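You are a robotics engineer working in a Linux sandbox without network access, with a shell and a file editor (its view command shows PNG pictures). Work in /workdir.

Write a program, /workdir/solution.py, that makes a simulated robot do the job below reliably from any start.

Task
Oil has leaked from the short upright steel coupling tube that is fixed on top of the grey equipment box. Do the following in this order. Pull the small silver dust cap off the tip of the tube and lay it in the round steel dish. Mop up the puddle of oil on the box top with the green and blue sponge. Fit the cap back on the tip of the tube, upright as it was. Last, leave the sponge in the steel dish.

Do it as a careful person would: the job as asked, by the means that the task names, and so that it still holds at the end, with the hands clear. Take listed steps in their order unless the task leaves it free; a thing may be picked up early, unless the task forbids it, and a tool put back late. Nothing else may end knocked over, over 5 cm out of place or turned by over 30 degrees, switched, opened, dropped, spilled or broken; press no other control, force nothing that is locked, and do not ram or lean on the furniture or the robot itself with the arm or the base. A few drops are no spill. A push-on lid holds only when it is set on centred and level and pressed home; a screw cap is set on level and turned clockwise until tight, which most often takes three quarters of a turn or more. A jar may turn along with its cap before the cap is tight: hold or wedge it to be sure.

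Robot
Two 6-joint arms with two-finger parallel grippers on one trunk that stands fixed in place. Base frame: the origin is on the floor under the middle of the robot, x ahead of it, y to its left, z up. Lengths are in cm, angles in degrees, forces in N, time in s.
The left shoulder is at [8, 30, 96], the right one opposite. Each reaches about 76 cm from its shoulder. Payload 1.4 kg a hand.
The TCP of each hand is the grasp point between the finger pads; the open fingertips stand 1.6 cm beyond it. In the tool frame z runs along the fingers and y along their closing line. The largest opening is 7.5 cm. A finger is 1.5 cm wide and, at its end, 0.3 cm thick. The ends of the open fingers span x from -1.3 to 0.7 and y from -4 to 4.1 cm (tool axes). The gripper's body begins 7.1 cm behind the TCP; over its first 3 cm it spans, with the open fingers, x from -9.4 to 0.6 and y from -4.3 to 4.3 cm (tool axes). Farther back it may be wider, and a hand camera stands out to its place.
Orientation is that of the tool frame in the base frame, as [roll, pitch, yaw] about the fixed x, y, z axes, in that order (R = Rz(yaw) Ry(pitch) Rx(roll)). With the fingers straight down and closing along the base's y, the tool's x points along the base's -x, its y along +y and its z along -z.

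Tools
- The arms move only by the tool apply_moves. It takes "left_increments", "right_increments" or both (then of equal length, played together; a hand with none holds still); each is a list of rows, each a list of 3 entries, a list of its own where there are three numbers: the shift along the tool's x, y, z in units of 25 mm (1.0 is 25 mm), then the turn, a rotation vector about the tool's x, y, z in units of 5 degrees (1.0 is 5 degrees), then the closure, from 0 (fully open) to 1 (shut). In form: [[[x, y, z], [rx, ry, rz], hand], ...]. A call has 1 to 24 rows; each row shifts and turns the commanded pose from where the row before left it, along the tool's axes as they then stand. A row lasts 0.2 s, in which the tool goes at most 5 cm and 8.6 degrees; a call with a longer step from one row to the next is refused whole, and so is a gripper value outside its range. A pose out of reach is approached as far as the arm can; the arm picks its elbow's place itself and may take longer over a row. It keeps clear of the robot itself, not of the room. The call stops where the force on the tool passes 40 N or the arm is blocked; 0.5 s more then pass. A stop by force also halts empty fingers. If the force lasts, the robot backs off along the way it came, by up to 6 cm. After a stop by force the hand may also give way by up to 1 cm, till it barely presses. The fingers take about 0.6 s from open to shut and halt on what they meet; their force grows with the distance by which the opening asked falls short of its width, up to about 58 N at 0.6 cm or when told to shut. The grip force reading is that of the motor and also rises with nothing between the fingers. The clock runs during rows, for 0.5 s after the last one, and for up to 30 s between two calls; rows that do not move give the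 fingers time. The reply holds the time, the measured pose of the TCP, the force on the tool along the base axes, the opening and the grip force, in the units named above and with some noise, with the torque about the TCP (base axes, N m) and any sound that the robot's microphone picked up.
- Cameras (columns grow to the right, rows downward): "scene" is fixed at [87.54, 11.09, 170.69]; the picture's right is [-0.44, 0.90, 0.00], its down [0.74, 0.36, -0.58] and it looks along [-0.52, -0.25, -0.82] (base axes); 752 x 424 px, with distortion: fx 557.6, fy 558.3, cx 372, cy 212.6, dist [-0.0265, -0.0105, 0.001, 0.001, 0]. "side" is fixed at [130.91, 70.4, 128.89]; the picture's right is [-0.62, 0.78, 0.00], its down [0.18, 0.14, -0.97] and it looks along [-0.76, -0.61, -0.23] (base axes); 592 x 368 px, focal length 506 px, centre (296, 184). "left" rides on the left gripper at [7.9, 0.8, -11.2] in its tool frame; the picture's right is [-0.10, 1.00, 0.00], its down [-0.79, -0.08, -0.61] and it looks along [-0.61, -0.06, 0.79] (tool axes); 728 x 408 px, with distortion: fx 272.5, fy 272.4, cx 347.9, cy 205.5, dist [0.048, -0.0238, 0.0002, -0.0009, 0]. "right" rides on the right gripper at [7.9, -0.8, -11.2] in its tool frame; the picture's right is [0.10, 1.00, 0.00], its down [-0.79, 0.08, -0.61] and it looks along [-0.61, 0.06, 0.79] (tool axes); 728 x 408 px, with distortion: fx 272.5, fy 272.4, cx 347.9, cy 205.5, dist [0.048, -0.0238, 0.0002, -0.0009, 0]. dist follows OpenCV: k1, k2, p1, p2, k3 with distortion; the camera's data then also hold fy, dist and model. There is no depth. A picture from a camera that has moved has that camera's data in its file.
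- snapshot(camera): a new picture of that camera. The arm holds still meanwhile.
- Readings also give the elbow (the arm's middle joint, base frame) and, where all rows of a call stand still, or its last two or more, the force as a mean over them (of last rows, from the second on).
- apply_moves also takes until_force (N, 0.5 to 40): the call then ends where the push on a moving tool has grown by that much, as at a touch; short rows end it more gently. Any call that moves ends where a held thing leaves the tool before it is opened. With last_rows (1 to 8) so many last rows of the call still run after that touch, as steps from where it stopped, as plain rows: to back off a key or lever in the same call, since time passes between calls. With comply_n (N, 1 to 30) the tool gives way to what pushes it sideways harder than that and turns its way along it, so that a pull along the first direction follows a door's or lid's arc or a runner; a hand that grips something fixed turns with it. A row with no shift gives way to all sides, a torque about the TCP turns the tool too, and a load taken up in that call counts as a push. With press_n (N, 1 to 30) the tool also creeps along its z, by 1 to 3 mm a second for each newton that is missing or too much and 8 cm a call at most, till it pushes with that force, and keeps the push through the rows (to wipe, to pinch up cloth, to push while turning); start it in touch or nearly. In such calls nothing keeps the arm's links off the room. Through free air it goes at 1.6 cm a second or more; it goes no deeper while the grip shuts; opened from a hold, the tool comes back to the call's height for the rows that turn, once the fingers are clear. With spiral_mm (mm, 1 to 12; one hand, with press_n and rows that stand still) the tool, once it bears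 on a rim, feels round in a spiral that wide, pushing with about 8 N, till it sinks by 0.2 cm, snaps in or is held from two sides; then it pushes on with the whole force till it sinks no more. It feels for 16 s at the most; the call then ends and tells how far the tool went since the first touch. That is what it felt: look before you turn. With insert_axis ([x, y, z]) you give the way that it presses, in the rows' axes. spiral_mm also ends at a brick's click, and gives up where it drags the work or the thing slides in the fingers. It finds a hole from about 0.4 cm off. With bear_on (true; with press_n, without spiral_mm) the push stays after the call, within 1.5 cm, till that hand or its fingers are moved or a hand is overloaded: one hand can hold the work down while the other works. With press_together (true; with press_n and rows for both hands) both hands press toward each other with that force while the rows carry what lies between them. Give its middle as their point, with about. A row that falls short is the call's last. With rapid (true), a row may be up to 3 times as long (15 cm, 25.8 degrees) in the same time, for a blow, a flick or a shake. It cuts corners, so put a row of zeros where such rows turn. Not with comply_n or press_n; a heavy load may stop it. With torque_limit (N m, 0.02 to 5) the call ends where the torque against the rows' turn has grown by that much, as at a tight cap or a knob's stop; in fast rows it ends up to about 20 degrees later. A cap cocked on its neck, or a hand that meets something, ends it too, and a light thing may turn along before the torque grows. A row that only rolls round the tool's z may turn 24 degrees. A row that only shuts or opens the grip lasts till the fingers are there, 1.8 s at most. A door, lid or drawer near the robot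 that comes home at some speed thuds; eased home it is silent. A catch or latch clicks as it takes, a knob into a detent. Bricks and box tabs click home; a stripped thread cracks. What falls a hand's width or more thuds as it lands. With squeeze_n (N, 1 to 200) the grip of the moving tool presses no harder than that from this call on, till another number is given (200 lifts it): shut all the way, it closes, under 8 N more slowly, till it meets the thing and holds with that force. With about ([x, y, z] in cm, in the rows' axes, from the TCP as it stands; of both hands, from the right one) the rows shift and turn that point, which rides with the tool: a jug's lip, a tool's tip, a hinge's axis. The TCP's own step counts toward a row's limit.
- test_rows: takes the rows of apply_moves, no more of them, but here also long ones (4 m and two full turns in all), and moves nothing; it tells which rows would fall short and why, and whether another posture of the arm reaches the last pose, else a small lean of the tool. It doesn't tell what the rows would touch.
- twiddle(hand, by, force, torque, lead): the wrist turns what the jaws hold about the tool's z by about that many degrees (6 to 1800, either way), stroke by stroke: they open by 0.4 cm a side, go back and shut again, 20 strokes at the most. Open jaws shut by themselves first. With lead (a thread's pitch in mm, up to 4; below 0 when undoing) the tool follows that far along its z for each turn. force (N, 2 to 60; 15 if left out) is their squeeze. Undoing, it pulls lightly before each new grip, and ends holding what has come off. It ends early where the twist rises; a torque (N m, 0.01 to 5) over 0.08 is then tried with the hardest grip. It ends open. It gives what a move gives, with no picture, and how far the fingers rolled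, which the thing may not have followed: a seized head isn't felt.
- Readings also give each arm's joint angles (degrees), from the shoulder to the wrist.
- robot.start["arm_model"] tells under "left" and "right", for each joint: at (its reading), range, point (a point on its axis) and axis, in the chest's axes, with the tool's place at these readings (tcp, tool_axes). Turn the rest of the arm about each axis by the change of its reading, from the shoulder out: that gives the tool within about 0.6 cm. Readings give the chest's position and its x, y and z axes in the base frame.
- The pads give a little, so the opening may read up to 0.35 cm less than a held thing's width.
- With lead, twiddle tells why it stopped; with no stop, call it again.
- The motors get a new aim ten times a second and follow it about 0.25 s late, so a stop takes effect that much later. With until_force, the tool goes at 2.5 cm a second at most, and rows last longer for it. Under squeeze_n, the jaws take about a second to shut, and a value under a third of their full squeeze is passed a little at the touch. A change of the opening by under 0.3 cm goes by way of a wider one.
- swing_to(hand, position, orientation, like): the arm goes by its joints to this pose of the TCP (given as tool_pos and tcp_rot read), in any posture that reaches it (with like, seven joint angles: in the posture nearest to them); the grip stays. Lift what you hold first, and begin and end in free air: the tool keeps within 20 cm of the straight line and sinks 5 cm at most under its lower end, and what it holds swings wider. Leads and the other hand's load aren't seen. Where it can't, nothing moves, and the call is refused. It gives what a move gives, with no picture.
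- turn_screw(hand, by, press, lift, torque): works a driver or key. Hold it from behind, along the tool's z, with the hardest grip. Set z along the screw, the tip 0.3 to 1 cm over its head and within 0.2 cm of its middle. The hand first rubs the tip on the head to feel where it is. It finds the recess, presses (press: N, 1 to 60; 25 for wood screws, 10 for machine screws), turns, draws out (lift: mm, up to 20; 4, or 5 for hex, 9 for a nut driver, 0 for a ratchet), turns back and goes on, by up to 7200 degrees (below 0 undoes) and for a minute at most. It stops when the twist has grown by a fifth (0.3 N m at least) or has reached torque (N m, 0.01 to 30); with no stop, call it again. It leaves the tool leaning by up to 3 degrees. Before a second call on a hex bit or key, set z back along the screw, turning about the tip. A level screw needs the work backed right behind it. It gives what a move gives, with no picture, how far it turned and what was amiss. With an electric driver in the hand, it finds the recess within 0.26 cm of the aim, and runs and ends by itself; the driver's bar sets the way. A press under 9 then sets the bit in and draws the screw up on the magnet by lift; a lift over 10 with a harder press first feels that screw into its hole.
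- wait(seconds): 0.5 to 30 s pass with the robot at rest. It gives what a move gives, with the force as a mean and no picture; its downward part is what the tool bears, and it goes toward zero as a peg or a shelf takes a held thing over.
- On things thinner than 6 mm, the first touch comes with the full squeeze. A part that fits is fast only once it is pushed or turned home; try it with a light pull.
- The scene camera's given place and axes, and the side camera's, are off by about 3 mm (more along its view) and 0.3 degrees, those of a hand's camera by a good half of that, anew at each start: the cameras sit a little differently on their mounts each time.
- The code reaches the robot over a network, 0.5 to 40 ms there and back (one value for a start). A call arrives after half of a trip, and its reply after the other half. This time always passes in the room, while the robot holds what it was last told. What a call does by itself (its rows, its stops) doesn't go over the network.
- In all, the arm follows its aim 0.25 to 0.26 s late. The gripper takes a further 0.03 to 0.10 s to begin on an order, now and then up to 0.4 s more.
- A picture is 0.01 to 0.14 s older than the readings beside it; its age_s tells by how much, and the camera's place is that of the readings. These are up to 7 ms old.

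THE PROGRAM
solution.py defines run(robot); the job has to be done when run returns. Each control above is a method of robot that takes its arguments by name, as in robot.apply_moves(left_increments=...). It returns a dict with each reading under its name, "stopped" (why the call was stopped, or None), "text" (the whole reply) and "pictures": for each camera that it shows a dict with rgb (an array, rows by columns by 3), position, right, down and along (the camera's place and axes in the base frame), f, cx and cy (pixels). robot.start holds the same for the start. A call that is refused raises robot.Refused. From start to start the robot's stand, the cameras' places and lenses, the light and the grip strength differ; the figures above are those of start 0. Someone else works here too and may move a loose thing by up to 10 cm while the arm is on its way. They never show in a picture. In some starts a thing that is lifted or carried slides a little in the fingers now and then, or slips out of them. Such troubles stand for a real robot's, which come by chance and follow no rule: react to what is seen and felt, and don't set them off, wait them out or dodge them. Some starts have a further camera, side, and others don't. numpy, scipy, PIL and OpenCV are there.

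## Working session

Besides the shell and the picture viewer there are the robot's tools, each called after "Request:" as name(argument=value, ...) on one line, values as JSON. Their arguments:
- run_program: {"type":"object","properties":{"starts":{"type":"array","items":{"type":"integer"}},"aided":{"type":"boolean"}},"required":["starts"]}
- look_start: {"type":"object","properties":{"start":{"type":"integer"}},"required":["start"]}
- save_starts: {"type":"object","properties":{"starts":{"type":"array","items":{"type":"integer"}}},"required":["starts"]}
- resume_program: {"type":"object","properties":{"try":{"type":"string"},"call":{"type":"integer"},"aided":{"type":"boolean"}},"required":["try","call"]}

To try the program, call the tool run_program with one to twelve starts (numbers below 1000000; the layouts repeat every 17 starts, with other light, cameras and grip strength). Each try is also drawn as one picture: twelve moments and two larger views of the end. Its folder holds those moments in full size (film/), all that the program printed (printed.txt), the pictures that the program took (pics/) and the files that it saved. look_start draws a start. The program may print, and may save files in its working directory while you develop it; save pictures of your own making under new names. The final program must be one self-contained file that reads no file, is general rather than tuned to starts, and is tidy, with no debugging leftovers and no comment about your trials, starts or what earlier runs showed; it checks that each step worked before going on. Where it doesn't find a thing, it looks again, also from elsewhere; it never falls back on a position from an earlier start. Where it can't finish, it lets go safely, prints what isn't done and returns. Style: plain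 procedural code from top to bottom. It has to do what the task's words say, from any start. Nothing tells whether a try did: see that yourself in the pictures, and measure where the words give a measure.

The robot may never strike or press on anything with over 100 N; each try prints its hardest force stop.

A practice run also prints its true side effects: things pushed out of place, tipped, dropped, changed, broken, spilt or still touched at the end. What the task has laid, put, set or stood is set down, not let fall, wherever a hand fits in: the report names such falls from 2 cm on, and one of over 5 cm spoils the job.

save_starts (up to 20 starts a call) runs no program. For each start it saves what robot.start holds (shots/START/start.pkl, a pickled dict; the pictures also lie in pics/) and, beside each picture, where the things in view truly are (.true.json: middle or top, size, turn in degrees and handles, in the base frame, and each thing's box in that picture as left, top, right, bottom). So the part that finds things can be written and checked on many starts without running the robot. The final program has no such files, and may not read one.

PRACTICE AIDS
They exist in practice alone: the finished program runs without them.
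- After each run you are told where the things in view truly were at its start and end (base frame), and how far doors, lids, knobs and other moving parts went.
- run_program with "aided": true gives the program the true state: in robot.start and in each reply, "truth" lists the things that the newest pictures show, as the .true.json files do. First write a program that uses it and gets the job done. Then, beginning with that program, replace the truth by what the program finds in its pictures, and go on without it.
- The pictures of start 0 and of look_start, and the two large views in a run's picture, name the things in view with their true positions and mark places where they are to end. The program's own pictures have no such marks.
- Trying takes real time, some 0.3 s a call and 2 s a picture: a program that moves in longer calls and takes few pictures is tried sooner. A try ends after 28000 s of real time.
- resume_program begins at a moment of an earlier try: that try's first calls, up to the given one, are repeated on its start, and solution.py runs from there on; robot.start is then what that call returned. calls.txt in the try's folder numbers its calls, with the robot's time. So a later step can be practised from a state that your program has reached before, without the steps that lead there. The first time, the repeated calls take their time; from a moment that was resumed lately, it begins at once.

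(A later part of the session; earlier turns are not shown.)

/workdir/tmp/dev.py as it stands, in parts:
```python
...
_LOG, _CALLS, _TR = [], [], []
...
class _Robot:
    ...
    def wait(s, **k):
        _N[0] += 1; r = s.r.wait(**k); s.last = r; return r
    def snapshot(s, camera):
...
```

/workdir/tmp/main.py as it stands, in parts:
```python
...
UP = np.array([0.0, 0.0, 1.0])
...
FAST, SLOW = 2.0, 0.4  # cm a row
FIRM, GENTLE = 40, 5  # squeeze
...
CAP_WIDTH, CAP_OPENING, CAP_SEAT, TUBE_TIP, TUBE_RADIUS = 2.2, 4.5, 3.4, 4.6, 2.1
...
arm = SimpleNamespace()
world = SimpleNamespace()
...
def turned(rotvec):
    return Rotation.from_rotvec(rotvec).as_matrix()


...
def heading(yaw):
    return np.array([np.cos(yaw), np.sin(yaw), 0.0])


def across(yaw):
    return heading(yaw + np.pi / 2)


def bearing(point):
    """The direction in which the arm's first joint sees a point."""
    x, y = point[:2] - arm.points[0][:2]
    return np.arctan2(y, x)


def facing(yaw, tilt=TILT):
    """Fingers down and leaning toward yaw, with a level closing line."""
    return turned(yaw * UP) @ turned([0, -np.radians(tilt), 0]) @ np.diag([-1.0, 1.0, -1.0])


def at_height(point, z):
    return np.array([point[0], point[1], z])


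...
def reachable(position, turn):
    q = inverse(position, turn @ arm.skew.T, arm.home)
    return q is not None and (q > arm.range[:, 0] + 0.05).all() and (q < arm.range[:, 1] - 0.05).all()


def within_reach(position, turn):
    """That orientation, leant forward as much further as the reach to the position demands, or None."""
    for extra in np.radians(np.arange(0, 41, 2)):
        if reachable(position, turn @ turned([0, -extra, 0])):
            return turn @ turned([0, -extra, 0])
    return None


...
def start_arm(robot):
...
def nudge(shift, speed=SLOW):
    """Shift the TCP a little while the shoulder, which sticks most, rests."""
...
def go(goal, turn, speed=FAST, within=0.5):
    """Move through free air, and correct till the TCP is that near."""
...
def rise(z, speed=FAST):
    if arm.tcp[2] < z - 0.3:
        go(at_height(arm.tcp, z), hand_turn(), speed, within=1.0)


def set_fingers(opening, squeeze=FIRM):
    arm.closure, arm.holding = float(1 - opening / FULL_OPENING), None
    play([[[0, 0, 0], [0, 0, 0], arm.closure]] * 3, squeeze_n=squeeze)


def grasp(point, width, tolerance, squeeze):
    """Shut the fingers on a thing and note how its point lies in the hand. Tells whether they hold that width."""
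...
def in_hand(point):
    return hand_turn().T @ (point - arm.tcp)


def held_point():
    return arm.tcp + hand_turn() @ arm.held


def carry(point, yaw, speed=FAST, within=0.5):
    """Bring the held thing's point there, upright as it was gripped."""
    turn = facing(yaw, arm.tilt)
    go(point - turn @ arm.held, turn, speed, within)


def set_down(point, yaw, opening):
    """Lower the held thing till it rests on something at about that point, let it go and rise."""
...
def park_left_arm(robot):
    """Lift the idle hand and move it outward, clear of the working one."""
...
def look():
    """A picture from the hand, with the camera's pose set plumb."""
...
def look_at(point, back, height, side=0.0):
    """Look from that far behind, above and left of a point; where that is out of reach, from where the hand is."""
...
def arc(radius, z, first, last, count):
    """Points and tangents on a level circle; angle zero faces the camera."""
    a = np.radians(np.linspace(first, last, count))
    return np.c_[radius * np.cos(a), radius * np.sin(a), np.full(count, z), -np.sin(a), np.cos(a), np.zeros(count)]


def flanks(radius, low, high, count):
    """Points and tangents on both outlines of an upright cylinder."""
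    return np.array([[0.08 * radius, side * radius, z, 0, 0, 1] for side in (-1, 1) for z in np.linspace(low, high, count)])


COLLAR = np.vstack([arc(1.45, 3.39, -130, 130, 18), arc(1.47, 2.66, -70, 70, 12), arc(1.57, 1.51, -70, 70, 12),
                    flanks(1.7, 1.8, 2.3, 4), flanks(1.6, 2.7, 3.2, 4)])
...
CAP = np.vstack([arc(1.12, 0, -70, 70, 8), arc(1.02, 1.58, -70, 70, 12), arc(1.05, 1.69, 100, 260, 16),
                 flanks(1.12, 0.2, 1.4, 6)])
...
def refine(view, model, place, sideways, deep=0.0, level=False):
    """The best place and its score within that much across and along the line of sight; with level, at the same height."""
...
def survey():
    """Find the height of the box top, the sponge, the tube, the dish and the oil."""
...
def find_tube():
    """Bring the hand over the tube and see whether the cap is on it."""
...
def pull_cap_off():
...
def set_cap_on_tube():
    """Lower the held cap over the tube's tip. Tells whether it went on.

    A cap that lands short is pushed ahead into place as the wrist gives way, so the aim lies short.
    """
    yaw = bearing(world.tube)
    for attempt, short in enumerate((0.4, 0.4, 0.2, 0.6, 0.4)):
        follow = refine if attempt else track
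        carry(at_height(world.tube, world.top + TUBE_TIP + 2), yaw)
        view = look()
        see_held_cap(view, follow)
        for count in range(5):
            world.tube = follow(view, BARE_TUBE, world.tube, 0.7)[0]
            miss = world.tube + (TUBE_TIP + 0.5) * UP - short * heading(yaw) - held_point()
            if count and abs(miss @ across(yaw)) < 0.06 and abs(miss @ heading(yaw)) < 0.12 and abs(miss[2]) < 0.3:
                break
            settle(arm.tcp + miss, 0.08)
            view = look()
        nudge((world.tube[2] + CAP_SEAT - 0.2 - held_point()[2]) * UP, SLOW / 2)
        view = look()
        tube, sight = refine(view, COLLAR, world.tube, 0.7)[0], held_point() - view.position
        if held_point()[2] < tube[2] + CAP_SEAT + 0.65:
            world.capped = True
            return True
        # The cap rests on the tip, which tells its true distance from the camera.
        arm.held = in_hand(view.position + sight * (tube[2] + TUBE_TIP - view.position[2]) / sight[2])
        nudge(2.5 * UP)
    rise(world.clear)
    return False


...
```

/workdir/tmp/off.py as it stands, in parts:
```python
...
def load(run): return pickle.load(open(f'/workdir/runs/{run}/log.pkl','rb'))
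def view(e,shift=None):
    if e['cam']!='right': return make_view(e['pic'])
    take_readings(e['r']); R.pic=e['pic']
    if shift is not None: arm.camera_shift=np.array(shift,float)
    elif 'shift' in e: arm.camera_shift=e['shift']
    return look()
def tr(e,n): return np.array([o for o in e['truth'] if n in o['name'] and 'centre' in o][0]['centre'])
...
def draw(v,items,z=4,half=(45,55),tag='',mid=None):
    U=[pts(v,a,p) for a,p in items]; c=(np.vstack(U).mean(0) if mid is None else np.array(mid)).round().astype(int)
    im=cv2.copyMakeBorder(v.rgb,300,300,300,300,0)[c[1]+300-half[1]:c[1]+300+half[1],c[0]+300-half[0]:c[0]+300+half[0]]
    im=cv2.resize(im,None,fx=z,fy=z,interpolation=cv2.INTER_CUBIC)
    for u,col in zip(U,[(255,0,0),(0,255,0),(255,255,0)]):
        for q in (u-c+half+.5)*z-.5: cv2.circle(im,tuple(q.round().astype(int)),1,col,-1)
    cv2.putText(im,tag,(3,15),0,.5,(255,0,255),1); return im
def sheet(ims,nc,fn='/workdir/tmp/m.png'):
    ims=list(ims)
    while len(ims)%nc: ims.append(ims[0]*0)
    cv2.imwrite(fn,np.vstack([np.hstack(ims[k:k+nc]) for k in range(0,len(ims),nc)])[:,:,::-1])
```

```bash
cd /workdir/tmp && cat > v4.py <<'E'
from off import *
import glob
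for run in sorted(glob.glob('../runs/014*')):
    L=load(run[8:]); home=tr(L[2],'dust cap'); t=open(run+'/trace.txt').read().split('\n'); out=[]
    for i,l in enumerate(t):
        if l.startswith('    shot') and 'set_cap_on_tube' in l and 'COLLAR' in t[i+1]:
            e=L[int(l.split()[1])]; v=view(e); arm.held=e['world']['held']
            tube=refine(v,COLLAR,e['world']['tube'],.7)[0]; d=held_point()-tube-CAP_SEAT*UP; y=bearing(tube)
            out.append(f"est({d@heading(y):.2f},{d@across(y):.2f},{d[2]:.2f}) true{tr(e,'dust cap')-home}")
    print(run[8:],' | '.join(out))
E
python v4.py
```

```text
014_start32 est(-0.15,-0.02,0.20) true[-0.1  0.   0.1]
014_start33 est(-0.14,-0.00,0.42) true[-0.1  0.   0.4]
014_start34 est(-0.11,0.12,1.31) true[0.  0.1 1.2] | est(-0.09,0.08,0.80) true[-0.1  0.   0.7] | est(0.26,0.04,1.56) true[0.8 0.1 1.2] | est(-0.12,-0.04,1.31) true[-0.1 -0.1  1.2] | est(-0.05,-0.06,1.25) true[-0.3  0.   1.2] | est(-0.23,-0.01,0.30) true[0.  0.  0.1]
014_start35 est(-0.02,-0.01,0.15) true[-0.1  0.   0.2]
014_start36 est(-0.19,-0.04,0.32) true[-0.1  0.   0.2]
014_start37 est(-0.09,-0.08,1.19) true[-0.1 -0.1  1.2] | est(-0.07,0.04,0.13) true[0.  0.  0.1]
014_start38 est(-0.11,-0.02,0.24) true[-0.1  0.   0.2]
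014_start39 est(0.03,-0.03,0.36) true[-0.1  0.   0.5]
014_start40 est(-0.13,-0.03,0.27) true[0.  0.  0.1]
014_start41 est(-0.13,-0.00,0.23) true[0.  0.  0.1]
014_start42 est(-0.15,-0.05,0.37) true[-0.1  0.   0.3]
014_start43 est(0.00,-0.05,1.17) true[-0.1 -0.1  1.2] | est(-0.03,0.11,1.26) true[0.  0.1 1.2] | est(-0.02,0.04,0.70) true[-0.1  0.   0.6] | est(-0.74,0.04,0.61) true[0.  0.  0.1]
```

```bash
cd /workdir && python - <<'E'
s=open('tmp/main.py').read()
a=s.index('        nudge((world.tube[2] + CAP_SEAT - 0.2 - held_point()[2]) * UP, SLOW / 2)'); b=s.index('        # The cap rests on the tip, which')
s=s[:a]+'''        for drop in (held_point()[2] - world.tube[2] - CAP_SEAT + 0.2, 0.8):
            nudge(-drop * UP, SLOW / 2)
            view = look()
            tube, sight = refine(view, COLLAR, world.tube, 0.7)[0], held_point() - view.position
            depth = tube[2] + TUBE_TIP - held_point()[2]
            if not 0.15 < depth < 0.55:
                break
        if depth > 0.3:
            world.capped = True
            return True
'''+s[b:]
s=s.replace("(0.4, 0.4, 0.2, 0.6, 0.4)","(0.35, 0.35, 0.2, 0.55, 0.35)")
open('tmp/main.py','w').write(s)
E
cat > tmp/exp1.py <<'E'

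def _cap():
    arm.robot.snapshot(camera="scene")
    o=[o for o in _LOG[-1]["truth"] if "dust cap" in o["name"]]
    print("   truth", o)
    return np.array(o[0]["centre"]), o[0].get("tilt")
def _exp(robot):
    start_arm(robot); world.clear = arm.tcp[2] + 10
    park_left_arm(robot); survey(); find_tube(); pull_cap_off()
    off = world.tube + CAP_SEAT * UP + .85 * UP - np.array([o for o in robot.start["truth"] if "dust cap" in o["name"]][0]["centre"])
    arm.held = in_hand(held_point() + .85 * UP)
    spot = at_height(world.puddle, world.top) - 7 * heading(bearing(world.puddle))
    yaw = bearing(spot) - np.pi / 2
    for k in range(4):
        carry(spot + 6 * UP, yaw)
        arm.tilt = -42
        carry(spot + 5 * UP, yaw)
        set_down(spot + 1.35 * UP, yaw, CAP_OPENING)
        go(at_height(spot, world.clear + 2), facing(yaw))
        c, tilt = _cap()
        foot = at_height(c + off, world.top)
        for y in (0, -45, -90):
            y = bearing(foot) + np.radians(y)
            go(foot - .6 * heading(y) + 9 * UP, facing(y)); look()
        for above in (3, 0):
            go(foot - .6 * heading(yaw) + (2.05 + above) * UP, facing(yaw), 2 * SLOW, within=.2); look()
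        print(grasp(at_height(foot, c[2] + off[2]), CAP_WIDTH, .6, FIRM), arm.gap)
        rise(world.clear, 2 * SLOW); look()
    set_down(spot + .85 * UP, yaw, CAP_OPENING)
_run = _exp
E
cat tmp/main.py tmp/dev.py tmp/exp1.py > solution.py; python -c "import solution"
```

```text
(no output)
```

Request:
run_program(starts=[0,2], aided=true)

```text
start 0: the program ran to its end; ended at 37 s after 25 calls; force stops 0; side effects: coupling cap is still touched; picture: runs/015_start0/film.png
truly, at the start (base frame, cm): coupling dust cap middle [60.0, -26.5, 90.9], turned 0.0 degrees; parts dish top [48.4, 5.0, 88.0], turned 0.0 degrees; sponge middle [47.4, -10.0, 88.2]; round locating nest middle [43.0, 31.0, 90.7], turned 0.0 degrees; pendant power switch middle [36.1, 10.0, 79.5], turned to 90.0 degrees (shut 0.0, open 90.0); pendant stop button middle [36.1, -8.0, 80.3], slid to 0.0 (shut 0.0, open 0.5); antenna middle [60.3, -31.7, 70.0], turned to 0.0 degrees (shut 0.0, open 180.0); sealed kit pack middle [59.3, 30.5, 87.9], turned 0.0 degrees; sealed kit pack middle [59.5, 30.5, 90.6], turned 1.0 degrees; steel parts dish middle [48.4, 5.0, 88.7], turned 0.0 degrees; cordless control pendant middle [35.8, 1.0, 67.5], turned -90.0 degrees; blue reset button middle [73.8, -30.6, 68.7], slid to -0.0 (shut 0.0, open 0.3)
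truly, at the end (base frame, cm): coupling dust cap middle [59.9, -26.5, 93.4], turned 0.0 degrees; parts dish top [48.4, 5.0, 88.0], turned 0.0 degrees; sponge middle [47.4, -10.0, 88.2]; round locating nest middle [43.0, 31.0, 90.7], turned 0.0 degrees; emergency stop button middle [73.7, -32.7, 74.9], slid to 0.0 (shut 0.0, open 0.6); antenna middle [60.3, -31.7, 70.0], turned to 0.0 degrees (shut 0.0, open 180.0); pendant stop button middle [36.1, -8.0, 80.3], slid to 0.0 (shut 0.0, open 0.5); sealed kit pack middle [59.5, 30.5, 90.6], turned 1.0 degrees; steel parts dish middle [48.4, 5.0, 88.7], turned 0.0 degrees; sealed kit pack middle [59.3, 30.5, 87.9], turned 0.0 degrees; equipment box isolator middle [83.3, -18.5, 69.0], turned to 90.0 degrees (shut 0.0, open 90.0); pendant power switch middle [36.1, 10.0, 79.5], turned to 90.0 degrees (shut 0.0, open 90.0)
truly, parts that move: pendant power switch turns from 0 (shut) to 90 (open) degrees: 90 at the start, 90 to 90 on the way, 90 at the end; pendant stop button slides from 0 (shut) to 5 (open) mm: 0 at the start, 0 to 0 on the way, 0 at the end; antenna turns from 0 (shut) to 180 (open) degrees: 0 at the start, 0 to 0 on the way, 0 at the end; blue reset button slides from 0 (shut) to 3 (open) mm: -0 at the start, -0 to -0 on the way, -0 at the end; emergency stop button slides from 0 (shut) to 6 (open) mm: 0 at the start, 0 to 0 on the way, 0 at the end; equipment box isolator turns from 0 (shut) to 90 (open) degrees: 90 at the start, 90 to 90 on the way, 90 at the end
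Traceback (most recent call last):
  File "solution.py", line 1001, in run
    try: _run(_Robot(robot))
         ~~~~^^^^^^^^^^^^^^^
  File "solution.py", line 1020, in _exp
    carry(spot + 6 * UP, yaw)
    ~~~~~^^^^^^^^^^^^^^^^^^^^
  File "solution.py", line 268, in carry
    go(point - turn @ arm.held, turn, speed, within)
    ~~^^^^^^^^^^^^^^^^^^^^^^^^^^^^^^^^^^^^^^^^^^^^^^
  File "solution.py", line 225, in go
    raise Failed("a place is out of reach")
<run_path>.Failed: a place is out of reach

calls 25 t 36.6 cpu 2 sounds [(22, 'pop')] stops []

start 2: the program ran to its end; ended at 325 s after 159 calls; force stops 0; side effects: none; picture: runs/015_start2/film.png
truly, at the start (base frame, cm): coupling dust cap middle [55.0, -21.5, 90.9], turned 0.0 degrees; parts dish top [43.4, 10.0, 88.0], turned 0.0 degrees; sponge middle [42.4, -5.0, 88.2]; pendant power switch middle [31.1, 15.0, 79.5], turned to 90.0 degrees (shut 0.0, open 90.0); round locating nest middle [38.0, 36.0, 90.7], turned 0.0 degrees; steel parts dish middle [43.4, 10.0, 88.7], turned 0.0 degrees; antenna middle [55.3, -26.7, 70.0], turned to 0.0 degrees (shut 0.0, open 180.0); sealed kit pack middle [54.3, 35.5, 87.9], turned 0.0 degrees; sealed kit pack middle [54.5, 35.5, 90.6], turned 1.0 degrees; cordless control pendant middle [30.8, 6.0, 67.5], turned -90.0 degrees; pendant stop button middle [31.1, -3.0, 80.3], slid to 0.0 (shut 0.0, open 0.5); emergency stop button middle [68.7, -27.7, 74.9], slid to 0.0 (shut 0.0, open 0.6); blue reset button middle [68.8, -25.6, 68.7], slid to -0.0 (shut 0.0, open 0.3); oblong locating nest middle [71.9, 36.5, 90.7], turned 1.0 degrees
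truly, at the end (base frame, cm): coupling dust cap middle [40.5, -17.4, 87.4], turned -83.0 degrees; parts dish top [43.4, 10.0, 88.0], turned 0.0 degrees; sponge middle [42.4, -5.0, 88.2]; round locating nest middle [38.0, 36.0, 90.7], turned 0.0 degrees; pendant stop button middle [31.1, -3.0, 80.3], slid to 0.0 (shut 0.0, open 0.5); steel parts dish middle [43.4, 10.0, 88.7], turned 0.0 degrees; sealed kit pack middle [54.5, 35.5, 90.6], turned 1.0 degrees; sealed kit pack middle [54.3, 35.5, 87.9], turned 0.0 degrees; antenna middle [55.3, -26.7, 70.0], turned to 0.0 degrees (shut 0.0, open 180.0); pendant power switch middle [31.1, 15.0, 79.5], turned to 90.0 degrees (shut 0.0, open 90.0); cordless control pendant middle [30.8, 6.0, 67.5], turned -90.0 degrees; oblong locating nest middle [71.9, 36.5, 90.7], turned 1.0 degrees
truly, parts that move: pendant power switch turns from 0 (shut) to 90 (open) degrees: 90 at the start, 90 to 90 on the way, 90 at the end; antenna turns from 0 (shut) to 180 (open) degrees: 0 at the start, 0 to 0 on the way, 0 at the end; pendant stop button slides from 0 (shut) to 5 (open) mm: 0 at the start, 0 to 0 on the way, 0 at the end; emergency stop button slides from 0 (shut) to 6 (open) mm: 0 at the start, 0 to 0 on the way, 0 at the end; blue reset button slides from 0 (shut) to 3 (open) mm: -0 at the start, -0 to -0 on the way, -0 at the end
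   truth [{'name': 'coupling dust cap', 'centre': [40.3, -17.7, 87.7], 'size': [2.3, 2.2, 1.7], 'yaw': -161.0, 'tilt': 90, 'foot_top_z': [86.3, 89.2]}]
True 2.19
   truth [{'name': 'coupling dust cap', 'centre': [39.8, -16.8, 87.4], 'size': [2.3, 2.2, 1.7], 'yaw': 122.0, 'tilt': 180, 'foot_top_z': [86.6, 88.3]}]
True 2.17
   truth [{'name': 'coupling dust cap', 'centre': [40.0, -17.1, 87.7], 'size': [2.3, 2.2, 1.7], 'yaw': -161.0, 'tilt': 90, 'foot_top_z': [86.5, 89.0]}]
True 2.16
   truth [{'name': 'coupling dust cap', 'centre': [39.9, -17.0, 87.4], 'size': [2.3, 2.2, 1.7], 'yaw': -83.0, 'tilt': 0, 'foot_top_z': [86.6, 88.3]}]
True 2.16
calls 159 t 324.5 cpu 4 sounds [(24, 'pop')] stops []
```

```bash
cd /workdir/tmp && cat > v5.py <<'E'
from off import *
L=load(sys.argv[1]); ims=[]
for i,e in enumerate(L):
    if e['tag']!='_exp' or e['cam']!='right': continue
    v=view(e); c=tr(e,'dust cap'); t=[o for o in e['truth'] if 'dust cap' in o['name']][0]
    ims.append(draw(v,[(CAP[:1]*0,c)],z=3,half=(44,38),tag=f"{i} t{t['tilt']}"))
sheet(ims,6)
E
python v5.py 015_start2
```

```text
(no output)
```

View /workdir/tmp/m.png

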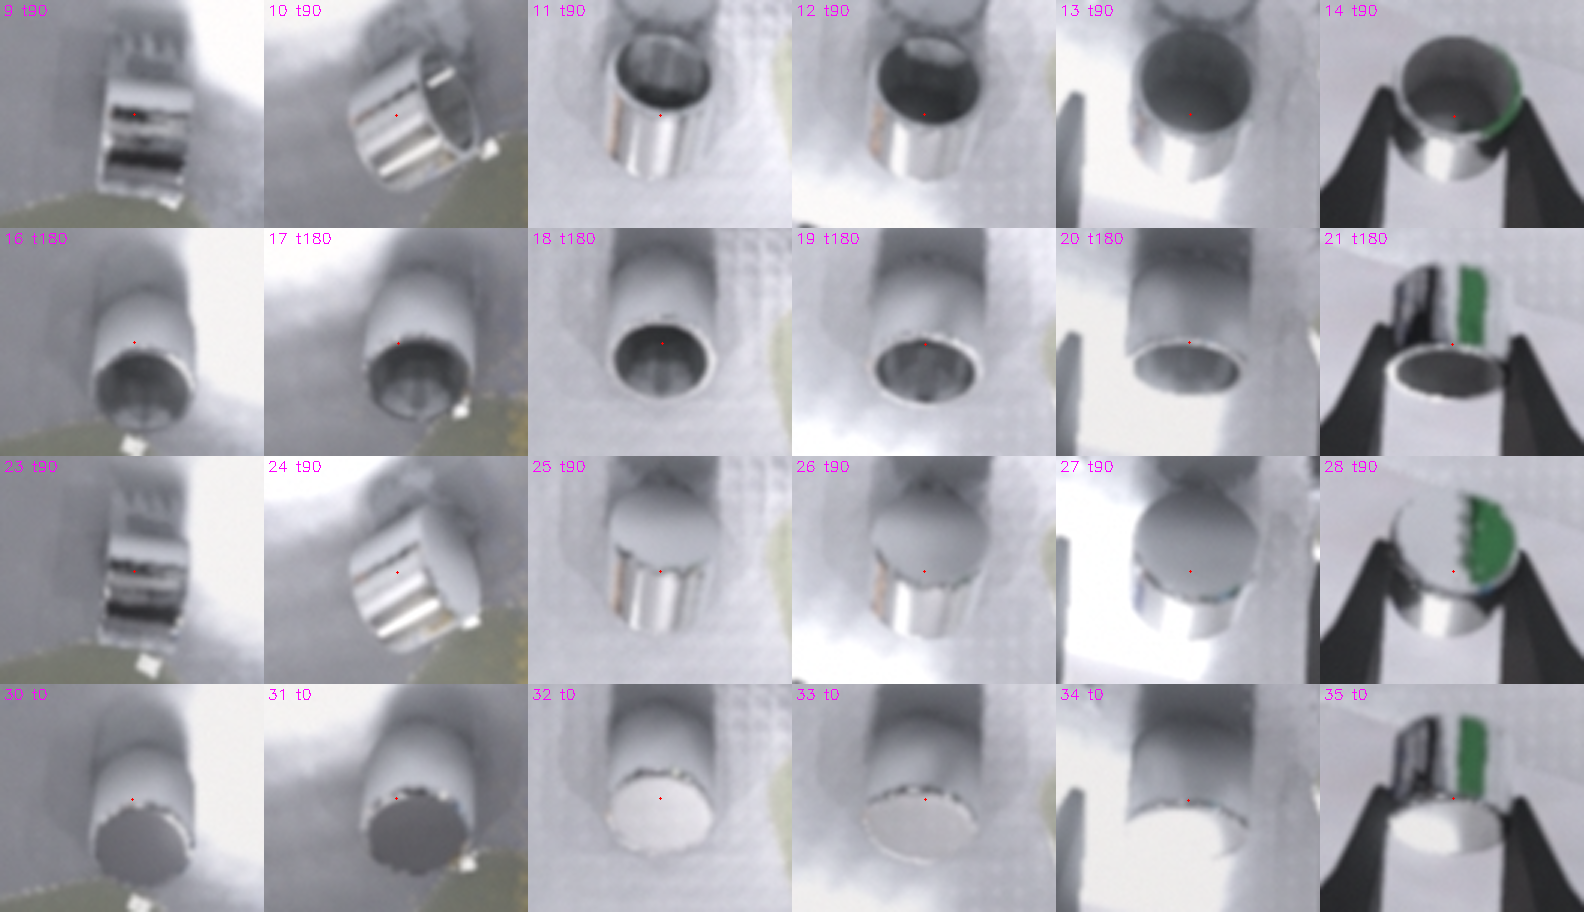

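```bash
cd /workdir/tmp && cat > lying.py <<'E'
from off import *
def lying_cap(angle, stripes=True):
    axis = heading(angle) * np.sign(np.cos(angle))
    side = np.cross(axis, [1, 0, 1]); side /= norm(side)
    front = np.cross(side, axis)
    rows = []
    for end, angles in ((0.85, np.arange(10, 360, 20)), (-0.85, np.arange(20, 170, 20))):
        for a in np.radians(angles):
            rows.append(np.r_[end * axis + 1.08 * (np.cos(a) * side + np.sin(a) * front), np.cos(a) * front - np.sin(a) * side])
    for a in np.radians([0, 180, 0, 180, 50, 70, 90, 110, 130] if stripes else [0,180,0,180]):
        for t in (-0.5, 0, 0.5):
            rows.append(np.r_[t * axis + 1.1 * (np.cos(a) * side + np.sin(a) * front), axis])
    return np.array(rows) + [0, 0, 1.1, 0, 0, 0]
MOUTH = arc(0.93, 1.7, 0, 345, 24)
INV = np.vstack([arc(1.08, 0.1, -70, 70, 8), arc(0.93, 1.7, 0, 345, 28), flanks(1.12, 0.2, 1.4, 6)])
if __name__=='__main__':
  L=load(sys.argv[1])
  for i,e in enumerate(L):
    if e['tag']!='_exp' or e['cam']!='right': continue
    v=view(e); c=tr(e,'dust cap'); t=[o for o in e['truth'] if 'dust cap' in o['name']][0]
    foot=c-[0,0,1.1 if t['tilt']==90 else .85]
    A=np.arange(-75,91,15)
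    s=[refine(v,M,foot,.8,level=True)[1] for M in (CAP,INV,MOUTH)]
    l=[refine(v,lying_cap(np.radians(a)),foot,.8,level=True)[1] for a in A]
    l2=[refine(v,lying_cap(np.radians(a),False),foot,.8,level=True)[1] for a in A]
    az=np.degrees(np.arctan2(*(v.position-foot)[1::-1]))
    print(i,t['tilt'],np.array(s),'lying',round(max(l),2),round((A[np.argmax(l)]+az)%180),'nostripes',round(max(l2),2),round((A[np.argmax(l2)]+az)%180))
E
time python lying.py 015_start2
```

```text
9 90 [0.3  0.37 0.46] lying 0.41 114 nostripes 0.39 114
10 90 [0.3  0.26 0.39] lying 0.45 113 nostripes 0.42 113
11 90 [0.25 0.25 0.24] lying 0.41 98 nostripes 0.41 113
12 90 [0.32 0.41 0.56] lying 0.39 112 nostripes 0.39 112
13 90 [0.32 0.36 0.4 ] lying 0.4 112 nostripes 0.5 112
14 90 [0.28 0.22 0.42] lying 0.34 114 nostripes 0.44 129
16 180 [0.57 0.48 0.46] lying 0.3 99 nostripes 0.39 24
17 180 [0.49 0.5  0.53] lying 0.28 69 nostripes 0.32 69
18 180 [0.45 0.61 0.82] lying 0.31 10 nostripes 0.43 115
19 180 [0.4  0.56 0.81] lying 0.27 112 nostripes 0.4 112
20 180 [0.4  0.55 0.74] lying 0.27 7 nostripes 0.35 112
21 180 [0.36 0.51 0.69] lying 0.3 24 nostripes 0.39 24
23 90 [0.35 0.39 0.48] lying 0.39 113 nostripes 0.38 113
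24 90 [0.27 0.22 0.39] lying 0.45 114 nostripes 0.41 114
25 90 [0.19 0.24 0.24] lying 0.3 113 nostripes 0.28 113
26 90 [0.36 0.33 0.29] lying 0.29 112 nostripes 0.32 112
27 90 [0.25 0.25 0.25] lying 0.33 113 nostripes 0.4 113
28 90 [0.19 0.19 0.28] lying 0.33 114 nostripes 0.37 114
30 0 [0.52 0.47 0.43] lying 0.28 24 nostripes 0.38 24
31 0 [0.44 0.48 0.49] lying 0.3 68 nostripes 0.33 68
32 0 [0.36 0.42 0.53] lying 0.26 113 nostripes 0.36 113
33 0 [0.27 0.26 0.36] lying 0.21 112 nostripes 0.31 112
34 0 [0.27 0.27 0.27] lying 0.19 22 nostripes 0.24 112
35 0 [0.32 0.42 0.55] lying 0.24 54 nostripes 0.32 114
real	0m5.767s
user	0m7.388s
sys	0m0.221s
```

```bash
cd /workdir && python - <<'E'
s=open('tmp/main.py').read()
s=s.replace('''        if reachable(position, turn @ turned([0, -extra, 0])):
            return turn @ turned([0, -extra, 0])
''','''        leant = turned(-extra * across(bearing(position))) @ turn
        if reachable(position, leant):
            return leant
''')
open('tmp/main.py','w').write(s)
E
cat > tmp/exp2.py <<'E'

def _cap():
    arm.robot.snapshot(camera="scene")
    o=[o for o in _LOG[-1]["truth"] if "dust cap" in o["name"]]
    if not o:
        o=[o for e in _LOG[-4:] for o in e["truth"] if "dust cap" in o["name"]]
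    return np.array(o[0]["centre"]), o[0].get("tilt")
def _wide(c):
    for side in (0, -12, 12): look_at(at_height(c, world.top), 4, 12, side)
def _close(foot):
    for y in (0, -45, 45):
        y = bearing(foot) + np.radians(y)
        g = foot - .6 * heading(y) + 9 * UP
        if within_reach(g, facing(y)) is not None:
            go(g, facing(y)); look()
def _exp(robot):
    start_arm(robot); world.clear = arm.tcp[2] + 10
    park_left_arm(robot); survey(); find_tube(); pull_cap_off()
    rng = np.random.default_rng(int(abs(arm.skew[0, 2]) * 1e6))
    off = world.tube + CAP_SEAT * UP + .85 * UP - np.array([o for o in robot.start["truth"] if "dust cap" in o["name"]][0]["centre"])
    arm.held = in_hand(held_point() + .85 * UP)
    for k in range(8):
        if k % 3 == 2: p = world.dish + np.r_[rng.uniform(-2, 2, 2), 0]
        else: p = world.tube + (world.dish - world.tube) * rng.uniform(.2, .45) + np.r_[rng.uniform(-1, 2), 0, 0]
        p = at_height(p, world.top + rng.uniform(7.5, 9))
        y = bearing(p) + rng.uniform(-.6, .6)
        rise(world.clear + 1)
        go(p, facing(y, rng.choice([58, 60, 30])))
        set_fingers(CAP_OPENING); arm.robot.wait(seconds=1.5)
        _wide(p)
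        c, tilt = _cap()
        print("drop", k, p, "->", c, tilt, end=" ")
        if c[2] < 86: return
        foot = c + off - UP * (1.1 if 45 < tilt < 135 else .85)
        _close(foot)
        y = bearing(foot)
        for above in (7, 3, 0):
            go(foot - .6 * heading(y) + (2.05 + above) * UP, facing(y), 2 * SLOW, within=.3)
        print(grasp(c + off, CAP_WIDTH, .7, FIRM), arm.gap)
        if not arm.holding: return
        rise(world.clear, 2 * SLOW); look()
_run = _exp
E
cat tmp/main.py tmp/dev.py tmp/exp2.py > solution.py; python -c "import solution"
```

```text
(no output)
```

Request:
run_program(starts=[1,5,6,8], aided=true)

```text
start 1: the program ran to its end; ended at 89 s after 47 calls; force stops 0; side effects: coupling cap tipped; coupling cap was dropped, not set down; picture: runs/016_start1/film.png
truly, at the start (base frame, cm): coupling dust cap middle [55.0, -26.5, 90.9], turned 0.0 degrees; parts dish top [43.4, 5.0, 88.0], turned 0.0 degrees; sponge middle [42.4, -10.0, 88.2]; antenna middle [55.3, -31.7, 70.0], turned to 0.0 degrees (shut 0.0, open 180.0); round locating nest middle [38.0, 31.0, 90.7], turned 0.0 degrees; pendant stop button middle [31.1, -8.0, 80.3], slid to 0.0 (shut 0.0, open 0.5); emergency stop button middle [68.7, -32.7, 74.9], slid to 0.0 (shut 0.0, open 0.6); steel parts dish middle [43.4, 5.0, 88.7], turned 0.0 degrees; blue reset button middle [68.8, -30.6, 68.7], slid to -0.0 (shut 0.0, open 0.3); sealed kit pack middle [54.5, 30.5, 90.6], turned 1.0 degrees; sealed kit pack middle [54.3, 30.5, 87.9], turned 0.0 degrees; cordless control pendant middle [30.8, 1.0, 67.5], turned -90.0 degrees; pendant power switch middle [31.1, 10.0, 79.5], turned to 90.0 degrees (shut 0.0, open 90.0)
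truly, at the end (base frame, cm): coupling dust cap middle [56.4, -11.5, 87.4], turned 179.0 degrees; parts dish top [43.4, 5.0, 88.0], turned 0.0 degrees; sponge middle [42.4, -10.0, 88.2]; round locating nest middle [38.0, 31.0, 90.7], turned 0.0 degrees; steel parts dish middle [43.4, 5.0, 88.7], turned 0.0 degrees; pendant stop button middle [31.1, -8.0, 80.3], slid to 0.0 (shut 0.0, open 0.5); sealed kit pack middle [54.5, 30.5, 90.6], turned 1.0 degrees; cordless control pendant middle [30.8, 1.0, 67.5], turned -90.0 degrees; sealed kit pack middle [54.3, 30.5, 87.9], turned 0.0 degrees; pendant power switch middle [31.1, 10.0, 79.5], turned to 90.0 degrees (shut 0.0, open 90.0)
truly, parts that move: antenna turns from 0 (shut) to 180 (open) degrees: 0 at the start, 0 to 0 on the way, 0 at the end; pendant stop button slides from 0 (shut) to 5 (open) mm: 0 at the start, 0 to 0 on the way, 0 at the end; emergency stop button slides from 0 (shut) to 6 (open) mm: 0 at the start, 0 to 0 on the way, 0 at the end; blue reset button slides from 0 (shut) to 3 (open) mm: -0 at the start, -0 to -0 on the way, -0 at the end; pendant power switch turns from 0 (shut) to 90 (open) degrees: 90 at the start, 90 to 90 on the way, 90 at the end
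drop 0 [ 50.4  -16.37  94.68] -> [ 55.8 -16.7  87.4] 180 False 0.0
calls 47 t 88.6 cpu 3 sounds [(22, 'pop')] stops []

start 5: the program ran to its end; ended at 489 s after 235 calls; force stops 0; side effects: coupling cap tipped; coupling cap is still touched; picture: runs/016_start5/film.png
truly, at the start (base frame, cm): coupling dust cap middle [55.0, -21.5, 90.9], turned 0.0 degrees; parts dish top [43.4, 10.0, 88.0], turned 0.0 degrees; sponge middle [42.4, -5.0, 88.2]; pendant power switch middle [31.1, 15.0, 79.5], turned to 90.0 degrees (shut 0.0, open 90.0); round locating nest middle [38.0, 36.0, 90.7], turned 0.0 degrees; steel parts dish middle [43.4, 10.0, 88.7], turned 0.0 degrees; antenna middle [55.3, -26.7, 70.0], turned to 0.0 degrees (shut 0.0, open 180.0); sealed kit pack middle [54.3, 35.5, 87.9], turned 0.0 degrees; sealed kit pack middle [54.5, 35.5, 90.6], turned 1.0 degrees; cordless control pendant middle [30.8, 6.0, 67.5], turned -90.0 degrees; pendant stop button middle [31.1, -3.0, 80.3], slid to 0.0 (shut 0.0, open 0.5); emergency stop button middle [68.7, -27.7, 74.9], slid to 0.0 (shut 0.0, open 0.6); blue reset button middle [68.8, -25.6, 68.7], slid to -0.0 (shut 0.0, open 0.3); oblong locating nest middle [71.9, 36.5, 90.7], turned 1.0 degrees
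truly, at the end (base frame, cm): coupling dust cap middle [53.8, -7.5, 93.7], turned 118.0 degrees; parts dish top [43.4, 10.0, 88.0], turned 0.0 degrees; sponge middle [42.4, -5.0, 88.2]; round locating nest middle [38.0, 36.0, 90.7], turned 0.0 degrees; steel parts dish middle [43.4, 10.0, 88.7], turned 0.0 degrees; pendant stop button middle [31.1, -3.0, 80.3], slid to 0.0 (shut 0.0, open 0.5); sealed kit pack middle [54.5, 35.5, 90.6], turned 1.0 degrees; sealed kit pack middle [54.3, 35.5, 87.9], turned 0.0 degrees; pendant power switch middle [31.1, 15.0, 79.5], turned to 90.0 degrees (shut 0.0, open 90.0); equipment box isolator middle [78.3, -13.5, 69.0], turned to 90.0 degrees (shut 0.0, open 90.0); cordless control pendant middle [30.8, 6.0, 67.5], turned -90.0 degrees; oblong locating nest middle [71.9, 36.5, 90.7], turned 1.0 degrees
truly, parts that move: pendant power switch turns from 0 (shut) to 90 (open) degrees: 90 at the start, 90 to 90 on the way, 90 at the end; antenna turns from 0 (shut) to 180 (open) degrees: 0 at the start, 0 to 0 on the way, 0 at the end; pendant stop button slides from 0 (shut) to 5 (open) mm: 0 at the start, 0 to 0 on the way, 0 at the end; emergency stop button slides from 0 (shut) to 6 (open) mm: 0 at the start, 0 to 0 on the way, 0 at the end; blue reset button slides from 0 (shut) to 3 (open) mm: -0 at the start, -0 to -0 on the way, -0 at the end; equipment box isolator turns from 0 (shut) to 90 (open) degrees: 90 at the start, 90 to 90 on the way, 90 at the end
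drop 0 [50.8  -8.09 94.08] -> [50.8 -7.8 87.4] 0 True 2.18
drop 1 [ 52.16 -13.79  94.81] -> [ 52.2 -13.3  87.4] 0 True 2.16
drop 2 [45.76  9.4  94.  ] -> [46.  11.  88.8] 0 True 2.14
drop 3 [50.9  -7.87 94.36] -> [53.3 -3.7 87.4] 180 True 2.2
drop 4 [50.23 -8.32 93.64] -> [51.  -7.5 87.4] 180 True 2.18
drop 5 [42.19  7.44 94.05] -> [42.2  7.9 88.8] 180 True 2.16
drop 6 [ 53.49 -12.24  94.38] -> [ 53.1 -11.7  87.4] 180 True 2.19
drop 7 [49.87 -8.17 94.18] -> [53.4 -7.8 87.7] 90 True 2.17
calls 235 t 488.6 cpu 6 sounds [(21, 'pop')] stops []

start 6: the program ran to its end; ended at 94 s after 48 calls; force stops 0; side effects: coupling cap tipped; coupling cap was dropped, not set down; picture: runs/016_start6/film.png
truly, at the start (base frame, cm): coupling dust cap middle [60.0, -26.5, 90.9], turned 0.0 degrees; parts dish top [48.4, 5.0, 88.0], turned 0.0 degrees; sponge middle [47.4, -10.0, 88.2]; round locating nest middle [43.0, 31.0, 90.7], turned 0.0 degrees; pendant power switch middle [36.1, 10.0, 79.5], turned to 90.0 degrees (shut 0.0, open 90.0); pendant stop button middle [36.1, -8.0, 80.3], slid to 0.0 (shut 0.0, open 0.5); antenna middle [60.3, -31.7, 70.0], turned to 0.0 degrees (shut 0.0, open 180.0); sealed kit pack middle [59.3, 30.5, 87.9], turned 0.0 degrees; sealed kit pack middle [59.5, 30.5, 90.6], turned 1.0 degrees; steel parts dish middle [48.4, 5.0, 88.7], turned 0.0 degrees; cordless control pendant middle [35.8, 1.0, 67.5], turned -90.0 degrees; blue reset button middle [73.8, -30.6, 68.7], slid to -0.0 (shut 0.0, open 0.3)
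truly, at the end (base frame, cm): coupling dust cap middle [58.9, -16.6, 87.4], turned -142.0 degrees; parts dish top [48.4, 5.0, 88.0], turned 0.0 degrees; sponge middle [47.4, -10.0, 88.2]; steel parts dish middle [48.4, 5.0, 88.7], turned 0.0 degrees; round locating nest middle [43.0, 31.0, 90.7], turned 0.0 degrees; pendant stop button middle [36.1, -8.0, 80.3], slid to 0.0 (shut 0.0, open 0.5); pendant power switch middle [36.1, 10.0, 79.5], turned to 90.0 degrees (shut 0.0, open 90.0); cordless control pendant middle [35.8, 1.0, 67.5], turned -90.0 degrees; sealed kit pack middle [59.5, 30.5, 90.6], turned 1.0 degrees; sealed kit pack middle [59.3, 30.5, 87.9], turned 0.0 degrees
truly, parts that move: pendant power switch turns from 0 (shut) to 90 (open) degrees: 90 at the start, 90 to 90 on the way, 90 at the end; pendant stop button slides from 0 (shut) to 5 (open) mm: 0 at the start, 0 to 0 on the way, 0 at the end; antenna turns from 0 (shut) to 180 (open) degrees: 0 at the start, 0 to 0 on the way, 0 at the end; blue reset button slides from 0 (shut) to 3 (open) mm: -0 at the start, -0 to -0 on the way, -0 at the end; emergency stop button slides from 0 (shut) to 6 (open) mm: 0 at the start, 0 to 0 on the way, 0 at the end
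drop 0 [ 54.31 -12.56  94.14] -> [58.7 -9.7 87.4] 180 False 0.02
calls 48 t 94.2 cpu 3 sounds [(21, 'pop')] stops []

start 8: the program ran to its end; ended at 92 s after 47 calls; force stops 0; side effects: coupling cap tipped; coupling cap was dropped, not set down; picture: runs/016_start8/film.png
truly, at the start (base frame, cm): coupling dust cap middle [55.0, -21.5, 90.9], turned 0.0 degrees; parts dish top [43.4, 10.0, 88.0], turned 0.0 degrees; sponge middle [42.4, -5.0, 88.2]; pendant power switch middle [31.1, 15.0, 79.5], turned to 90.0 degrees (shut 0.0, open 90.0); round locating nest middle [38.0, 36.0, 90.7], turned 0.0 degrees; steel parts dish middle [43.4, 10.0, 88.7], turned 0.0 degrees; antenna middle [55.3, -26.7, 70.0], turned to 0.0 degrees (shut 0.0, open 180.0); sealed kit pack middle [54.3, 35.5, 87.9], turned 0.0 degrees; sealed kit pack middle [54.5, 35.5, 90.6], turned 1.0 degrees; cordless control pendant middle [30.8, 6.0, 67.5], turned -90.0 degrees; pendant stop button middle [31.1, -3.0, 80.3], slid to 0.0 (shut 0.0, open 0.5); emergency stop button middle [68.7, -27.7, 74.9], slid to 0.0 (shut 0.0, open 0.6); blue reset button middle [68.8, -25.6, 68.7], slid to -0.0 (shut 0.0, open 0.3); oblong locating nest middle [71.9, 36.5, 90.7], turned 1.0 degrees
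truly, at the end (base frame, cm): coupling dust cap middle [51.3, -4.3, 87.4], turned -152.0 degrees; parts dish top [43.4, 10.0, 88.0], turned 0.0 degrees; sponge middle [42.4, -5.0, 88.2]; round locating nest middle [38.0, 36.0, 90.7], turned 0.0 degrees; steel parts dish middle [43.4, 10.0, 88.7], turned 0.0 degrees; pendant stop button middle [31.1, -3.0, 80.3], slid to 0.0 (shut 0.0, open 0.5); sealed kit pack middle [54.5, 35.5, 90.6], turned 1.0 degrees; sealed kit pack middle [54.3, 35.5, 87.9], turned 0.0 degrees; pendant power switch middle [31.1, 15.0, 79.5], turned to 90.0 degrees (shut 0.0, open 90.0); cordless control pendant middle [30.8, 6.0, 67.5], turned -90.0 degrees; oblong locating nest middle [71.9, 36.5, 90.7], turned 1.0 degrees
truly, parts that move: pendant power switch turns from 0 (shut) to 90 (open) degrees: 90 at the start, 90 to 90 on the way, 90 at the end; antenna turns from 0 (shut) to 180 (open) degrees: 0 at the start, 0 to 0 on the way, 0 at the end; pendant stop button slides from 0 (shut) to 5 (open) mm: 0 at the start, 0 to 0 on the way, 0 at the end; emergency stop button slides from 0 (shut) to 6 (open) mm: 0 at the start, 0 to 0 on the way, 0 at the end; blue reset button slides from 0 (shut) to 3 (open) mm: -0 at the start, -0 to -0 on the way, -0 at the end
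drop 0 [ 53.1  -12.    94.96] -> [57.7 -9.8 87.4] 180 False 0.0
calls 47 t 91.5 cpu 2 sounds [(22, 'pop')] stops []
```

```bash
cd /workdir && for s in 1 6 8; do echo start $s; grep '#' runs/016_start$s/trace.txt | tail -12 | sed 's/sponge.*//' | cut -c1-140; done
```

```text
start 1
      #28 t42.1 [50.41, -16.39, 94.77] [-178.2, 57.5, 179.5] gap 4.46/0.0  cap[55.8, -16.7, 87.4]/180 
      #30 t49.2 [46.47, -17.49, 98.3] [-178.5, 29.3, -162.4] gap 4.46/0.0  cap[55.8, -16.7, 87.4]/180 
      #32 t52.2 [49.95, -28.92, 98.25] [-178.9, 29.3, -177.8] gap 4.46/0.1  cap[55.8, -16.7, 87.4]/180 
      #34 t56.7 [43.0, -6.23, 98.4] [-178.5, 29.1, -146.9] gap 4.46/0.1  cap[55.8, -16.7, 87.4]/180 
      #37 t60.3 [55.29, -16.67, 95.3] [-179.4, 29.2, -164.7] gap 4.46/0.0  cap[56.4, -11.5, 87.4]/180 
      #39 t65.7 [55.49, -16.3, 95.45] [-178.9, 29.2, 150.7] gap 4.46/0.1  cap[56.4, -11.5, 87.4]/180 
      #41 t71.0 [55.53, -16.69, 95.31] [-179.0, 29.9, -162.7] gap 4.46/0.1  cap[56.4, -11.5, 87.4]/180 
      #42 t76.1 [55.64, -17.14, 95.3] [-178.6, 30.2, -119.5] gap 4.46/0.1  cap[56.4, -11.5, 87.4]/180 
      #44 t81.5 [55.31, -16.82, 95.42] [-179.2, 29.4, -164.4] gap 4.46/0.0  cap[56.4, -11.5, 87.4]/180 
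      #45 t84.0 [55.47, -16.78, 91.59] [-179.1, 29.7, -164.5] gap 4.46/0.0  cap[56.4, -11.5, 87.4]/180 
      #46 t86.1 [55.45, -16.8, 88.63] [-179.2, 29.5, -164.6] gap 4.46/0.1  cap[56.4, -11.5, 87.4]/180 
      #47 t88.6 [55.32, -16.83, 88.23] [-178.9, 29.3, -164.5] gap 0.0/45.6  cap[56.4, -11.5, 87.4]/180 
start 6
      #30 t48.6 [54.35, -12.67, 94.27] [-178.0, 56.4, -143.8] gap 4.45/0.1  cap[58.7, -9.7, 87.4]/180 
      #31 t53.8 [50.54, -13.9, 98.44] [-178.7, 29.0, -159.5] gap 4.45/0.2  cap[58.7, -9.7, 87.4]/180 
      #33 t56.7 [54.61, -25.09, 98.44] [-178.7, 28.5, -173.7] gap 4.45/0.1  cap[58.7, -9.7, 87.4]/180 
      #35 t61.3 [46.42, -2.8, 98.34] [-178.6, 28.6, -145.6] gap 4.45/0.0  cap[58.7, -9.7, 87.4]/180 
      #38 t65.6 [58.33, -9.66, 95.52] [-179.3, 29.1, -158.4] gap 4.45/0.0  cap[58.7, -9.7, 87.4]/180 
      #40 t71.0 [58.42, -9.33, 95.37] [174.5, 34.6, 153.2] gap 4.45/0.1  cap[58.7, -9.7, 87.4]/180 
      #42 t76.4 [58.46, -9.68, 95.16] [-179.0, 36.4, -156.2] gap 4.45/0.0  cap[58.7, -9.7, 87.4]/180 
      #43 t81.5 [58.68, -10.13, 95.24] [-173.3, 33.9, -110.4] gap 4.45/0.0  cap[58.7, -9.7, 87.4]/180 
      #45 t86.9 [58.32, -9.87, 95.31] [179.9, 28.7, -158.9] gap 4.45/0.1  cap[58.7, -9.7, 87.4]/180 
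      #46 t90.0 [58.43, -9.92, 91.33] [179.9, 28.7, -159.0] gap 4.45/0.0  cap[58.9, -16.6, 87.4]/180 
      #47 t92.1 [58.37, -9.87, 88.5] [179.9, 28.8, -159.0] gap 4.45/0.1  cap[58.9, -16.6, 87.4]/180 
      #48 t94.2 [58.32, -9.83, 88.5] [-180.0, 28.7, -158.8] gap 0.02/4.6  cap[58.9, -16.6, 87.4]/180 
start 8
      #28 t44.4 [52.96, -12.0, 94.65] [178.8, 57.4, -158.3] gap 4.48/0.0  cap[57.7, -9.8, 87.4]/180 
      #30 t51.7 [49.26, -13.53, 98.18] [179.7, 28.4, -159.3] gap 4.48/0.1  cap[57.7, -9.8, 87.4]/180 
      #32 t54.5 [53.52, -24.58, 98.23] [179.1, 28.3, -174.2] gap 4.48/0.0  cap[57.7, -9.8, 87.4]/180 
      #34 t59.0 [45.01, -2.39, 98.12] [179.9, 28.0, -144.9] gap 4.48/0.1  cap[57.7, -9.8, 87.4]/180 
      #37 t63.2 [57.29, -9.84, 95.33] [178.9, 28.3, -158.9] gap 4.48/0.0  cap[57.7, -9.8, 87.4]/180 
      #39 t68.6 [57.26, -9.64, 94.68] [176.6, 30.8, 154.8] gap 4.48/0.2  cap[57.7, -9.8, 87.4]/180 
      #41 t74.0 [57.57, -9.97, 95.07] [-179.6, 32.7, -156.7] gap 4.48/0.1  cap[57.7, -9.8, 87.4]/180 
      #42 t79.1 [57.64, -10.42, 95.17] [-175.9, 31.7, -111.9] gap 4.48/0.1  cap[57.7, -9.8, 87.4]/180 
      #44 t84.5 [57.3, -10.14, 95.3] [178.0, 29.3, -159.7] gap 4.48/0.1  cap[57.7, -9.8, 87.4]/180 
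      #45 t87.0 [57.2, -10.16, 91.08] [178.0, 28.9, -159.7] gap 4.48/0.2  cap[51.3, -4.3, 87.4]/180 
      #46 t89.2 [57.32, -10.15, 88.45] [178.0, 29.4, -159.7] gap 4.48/0.0  cap[51.3, -4.3, 87.4]/180 
      #47 t91.5 [57.32, -10.19, 88.34] [178.0, 29.3, -159.8] gap 0.0/0.0  cap[51.3, -4.3, 87.4]/180 
```

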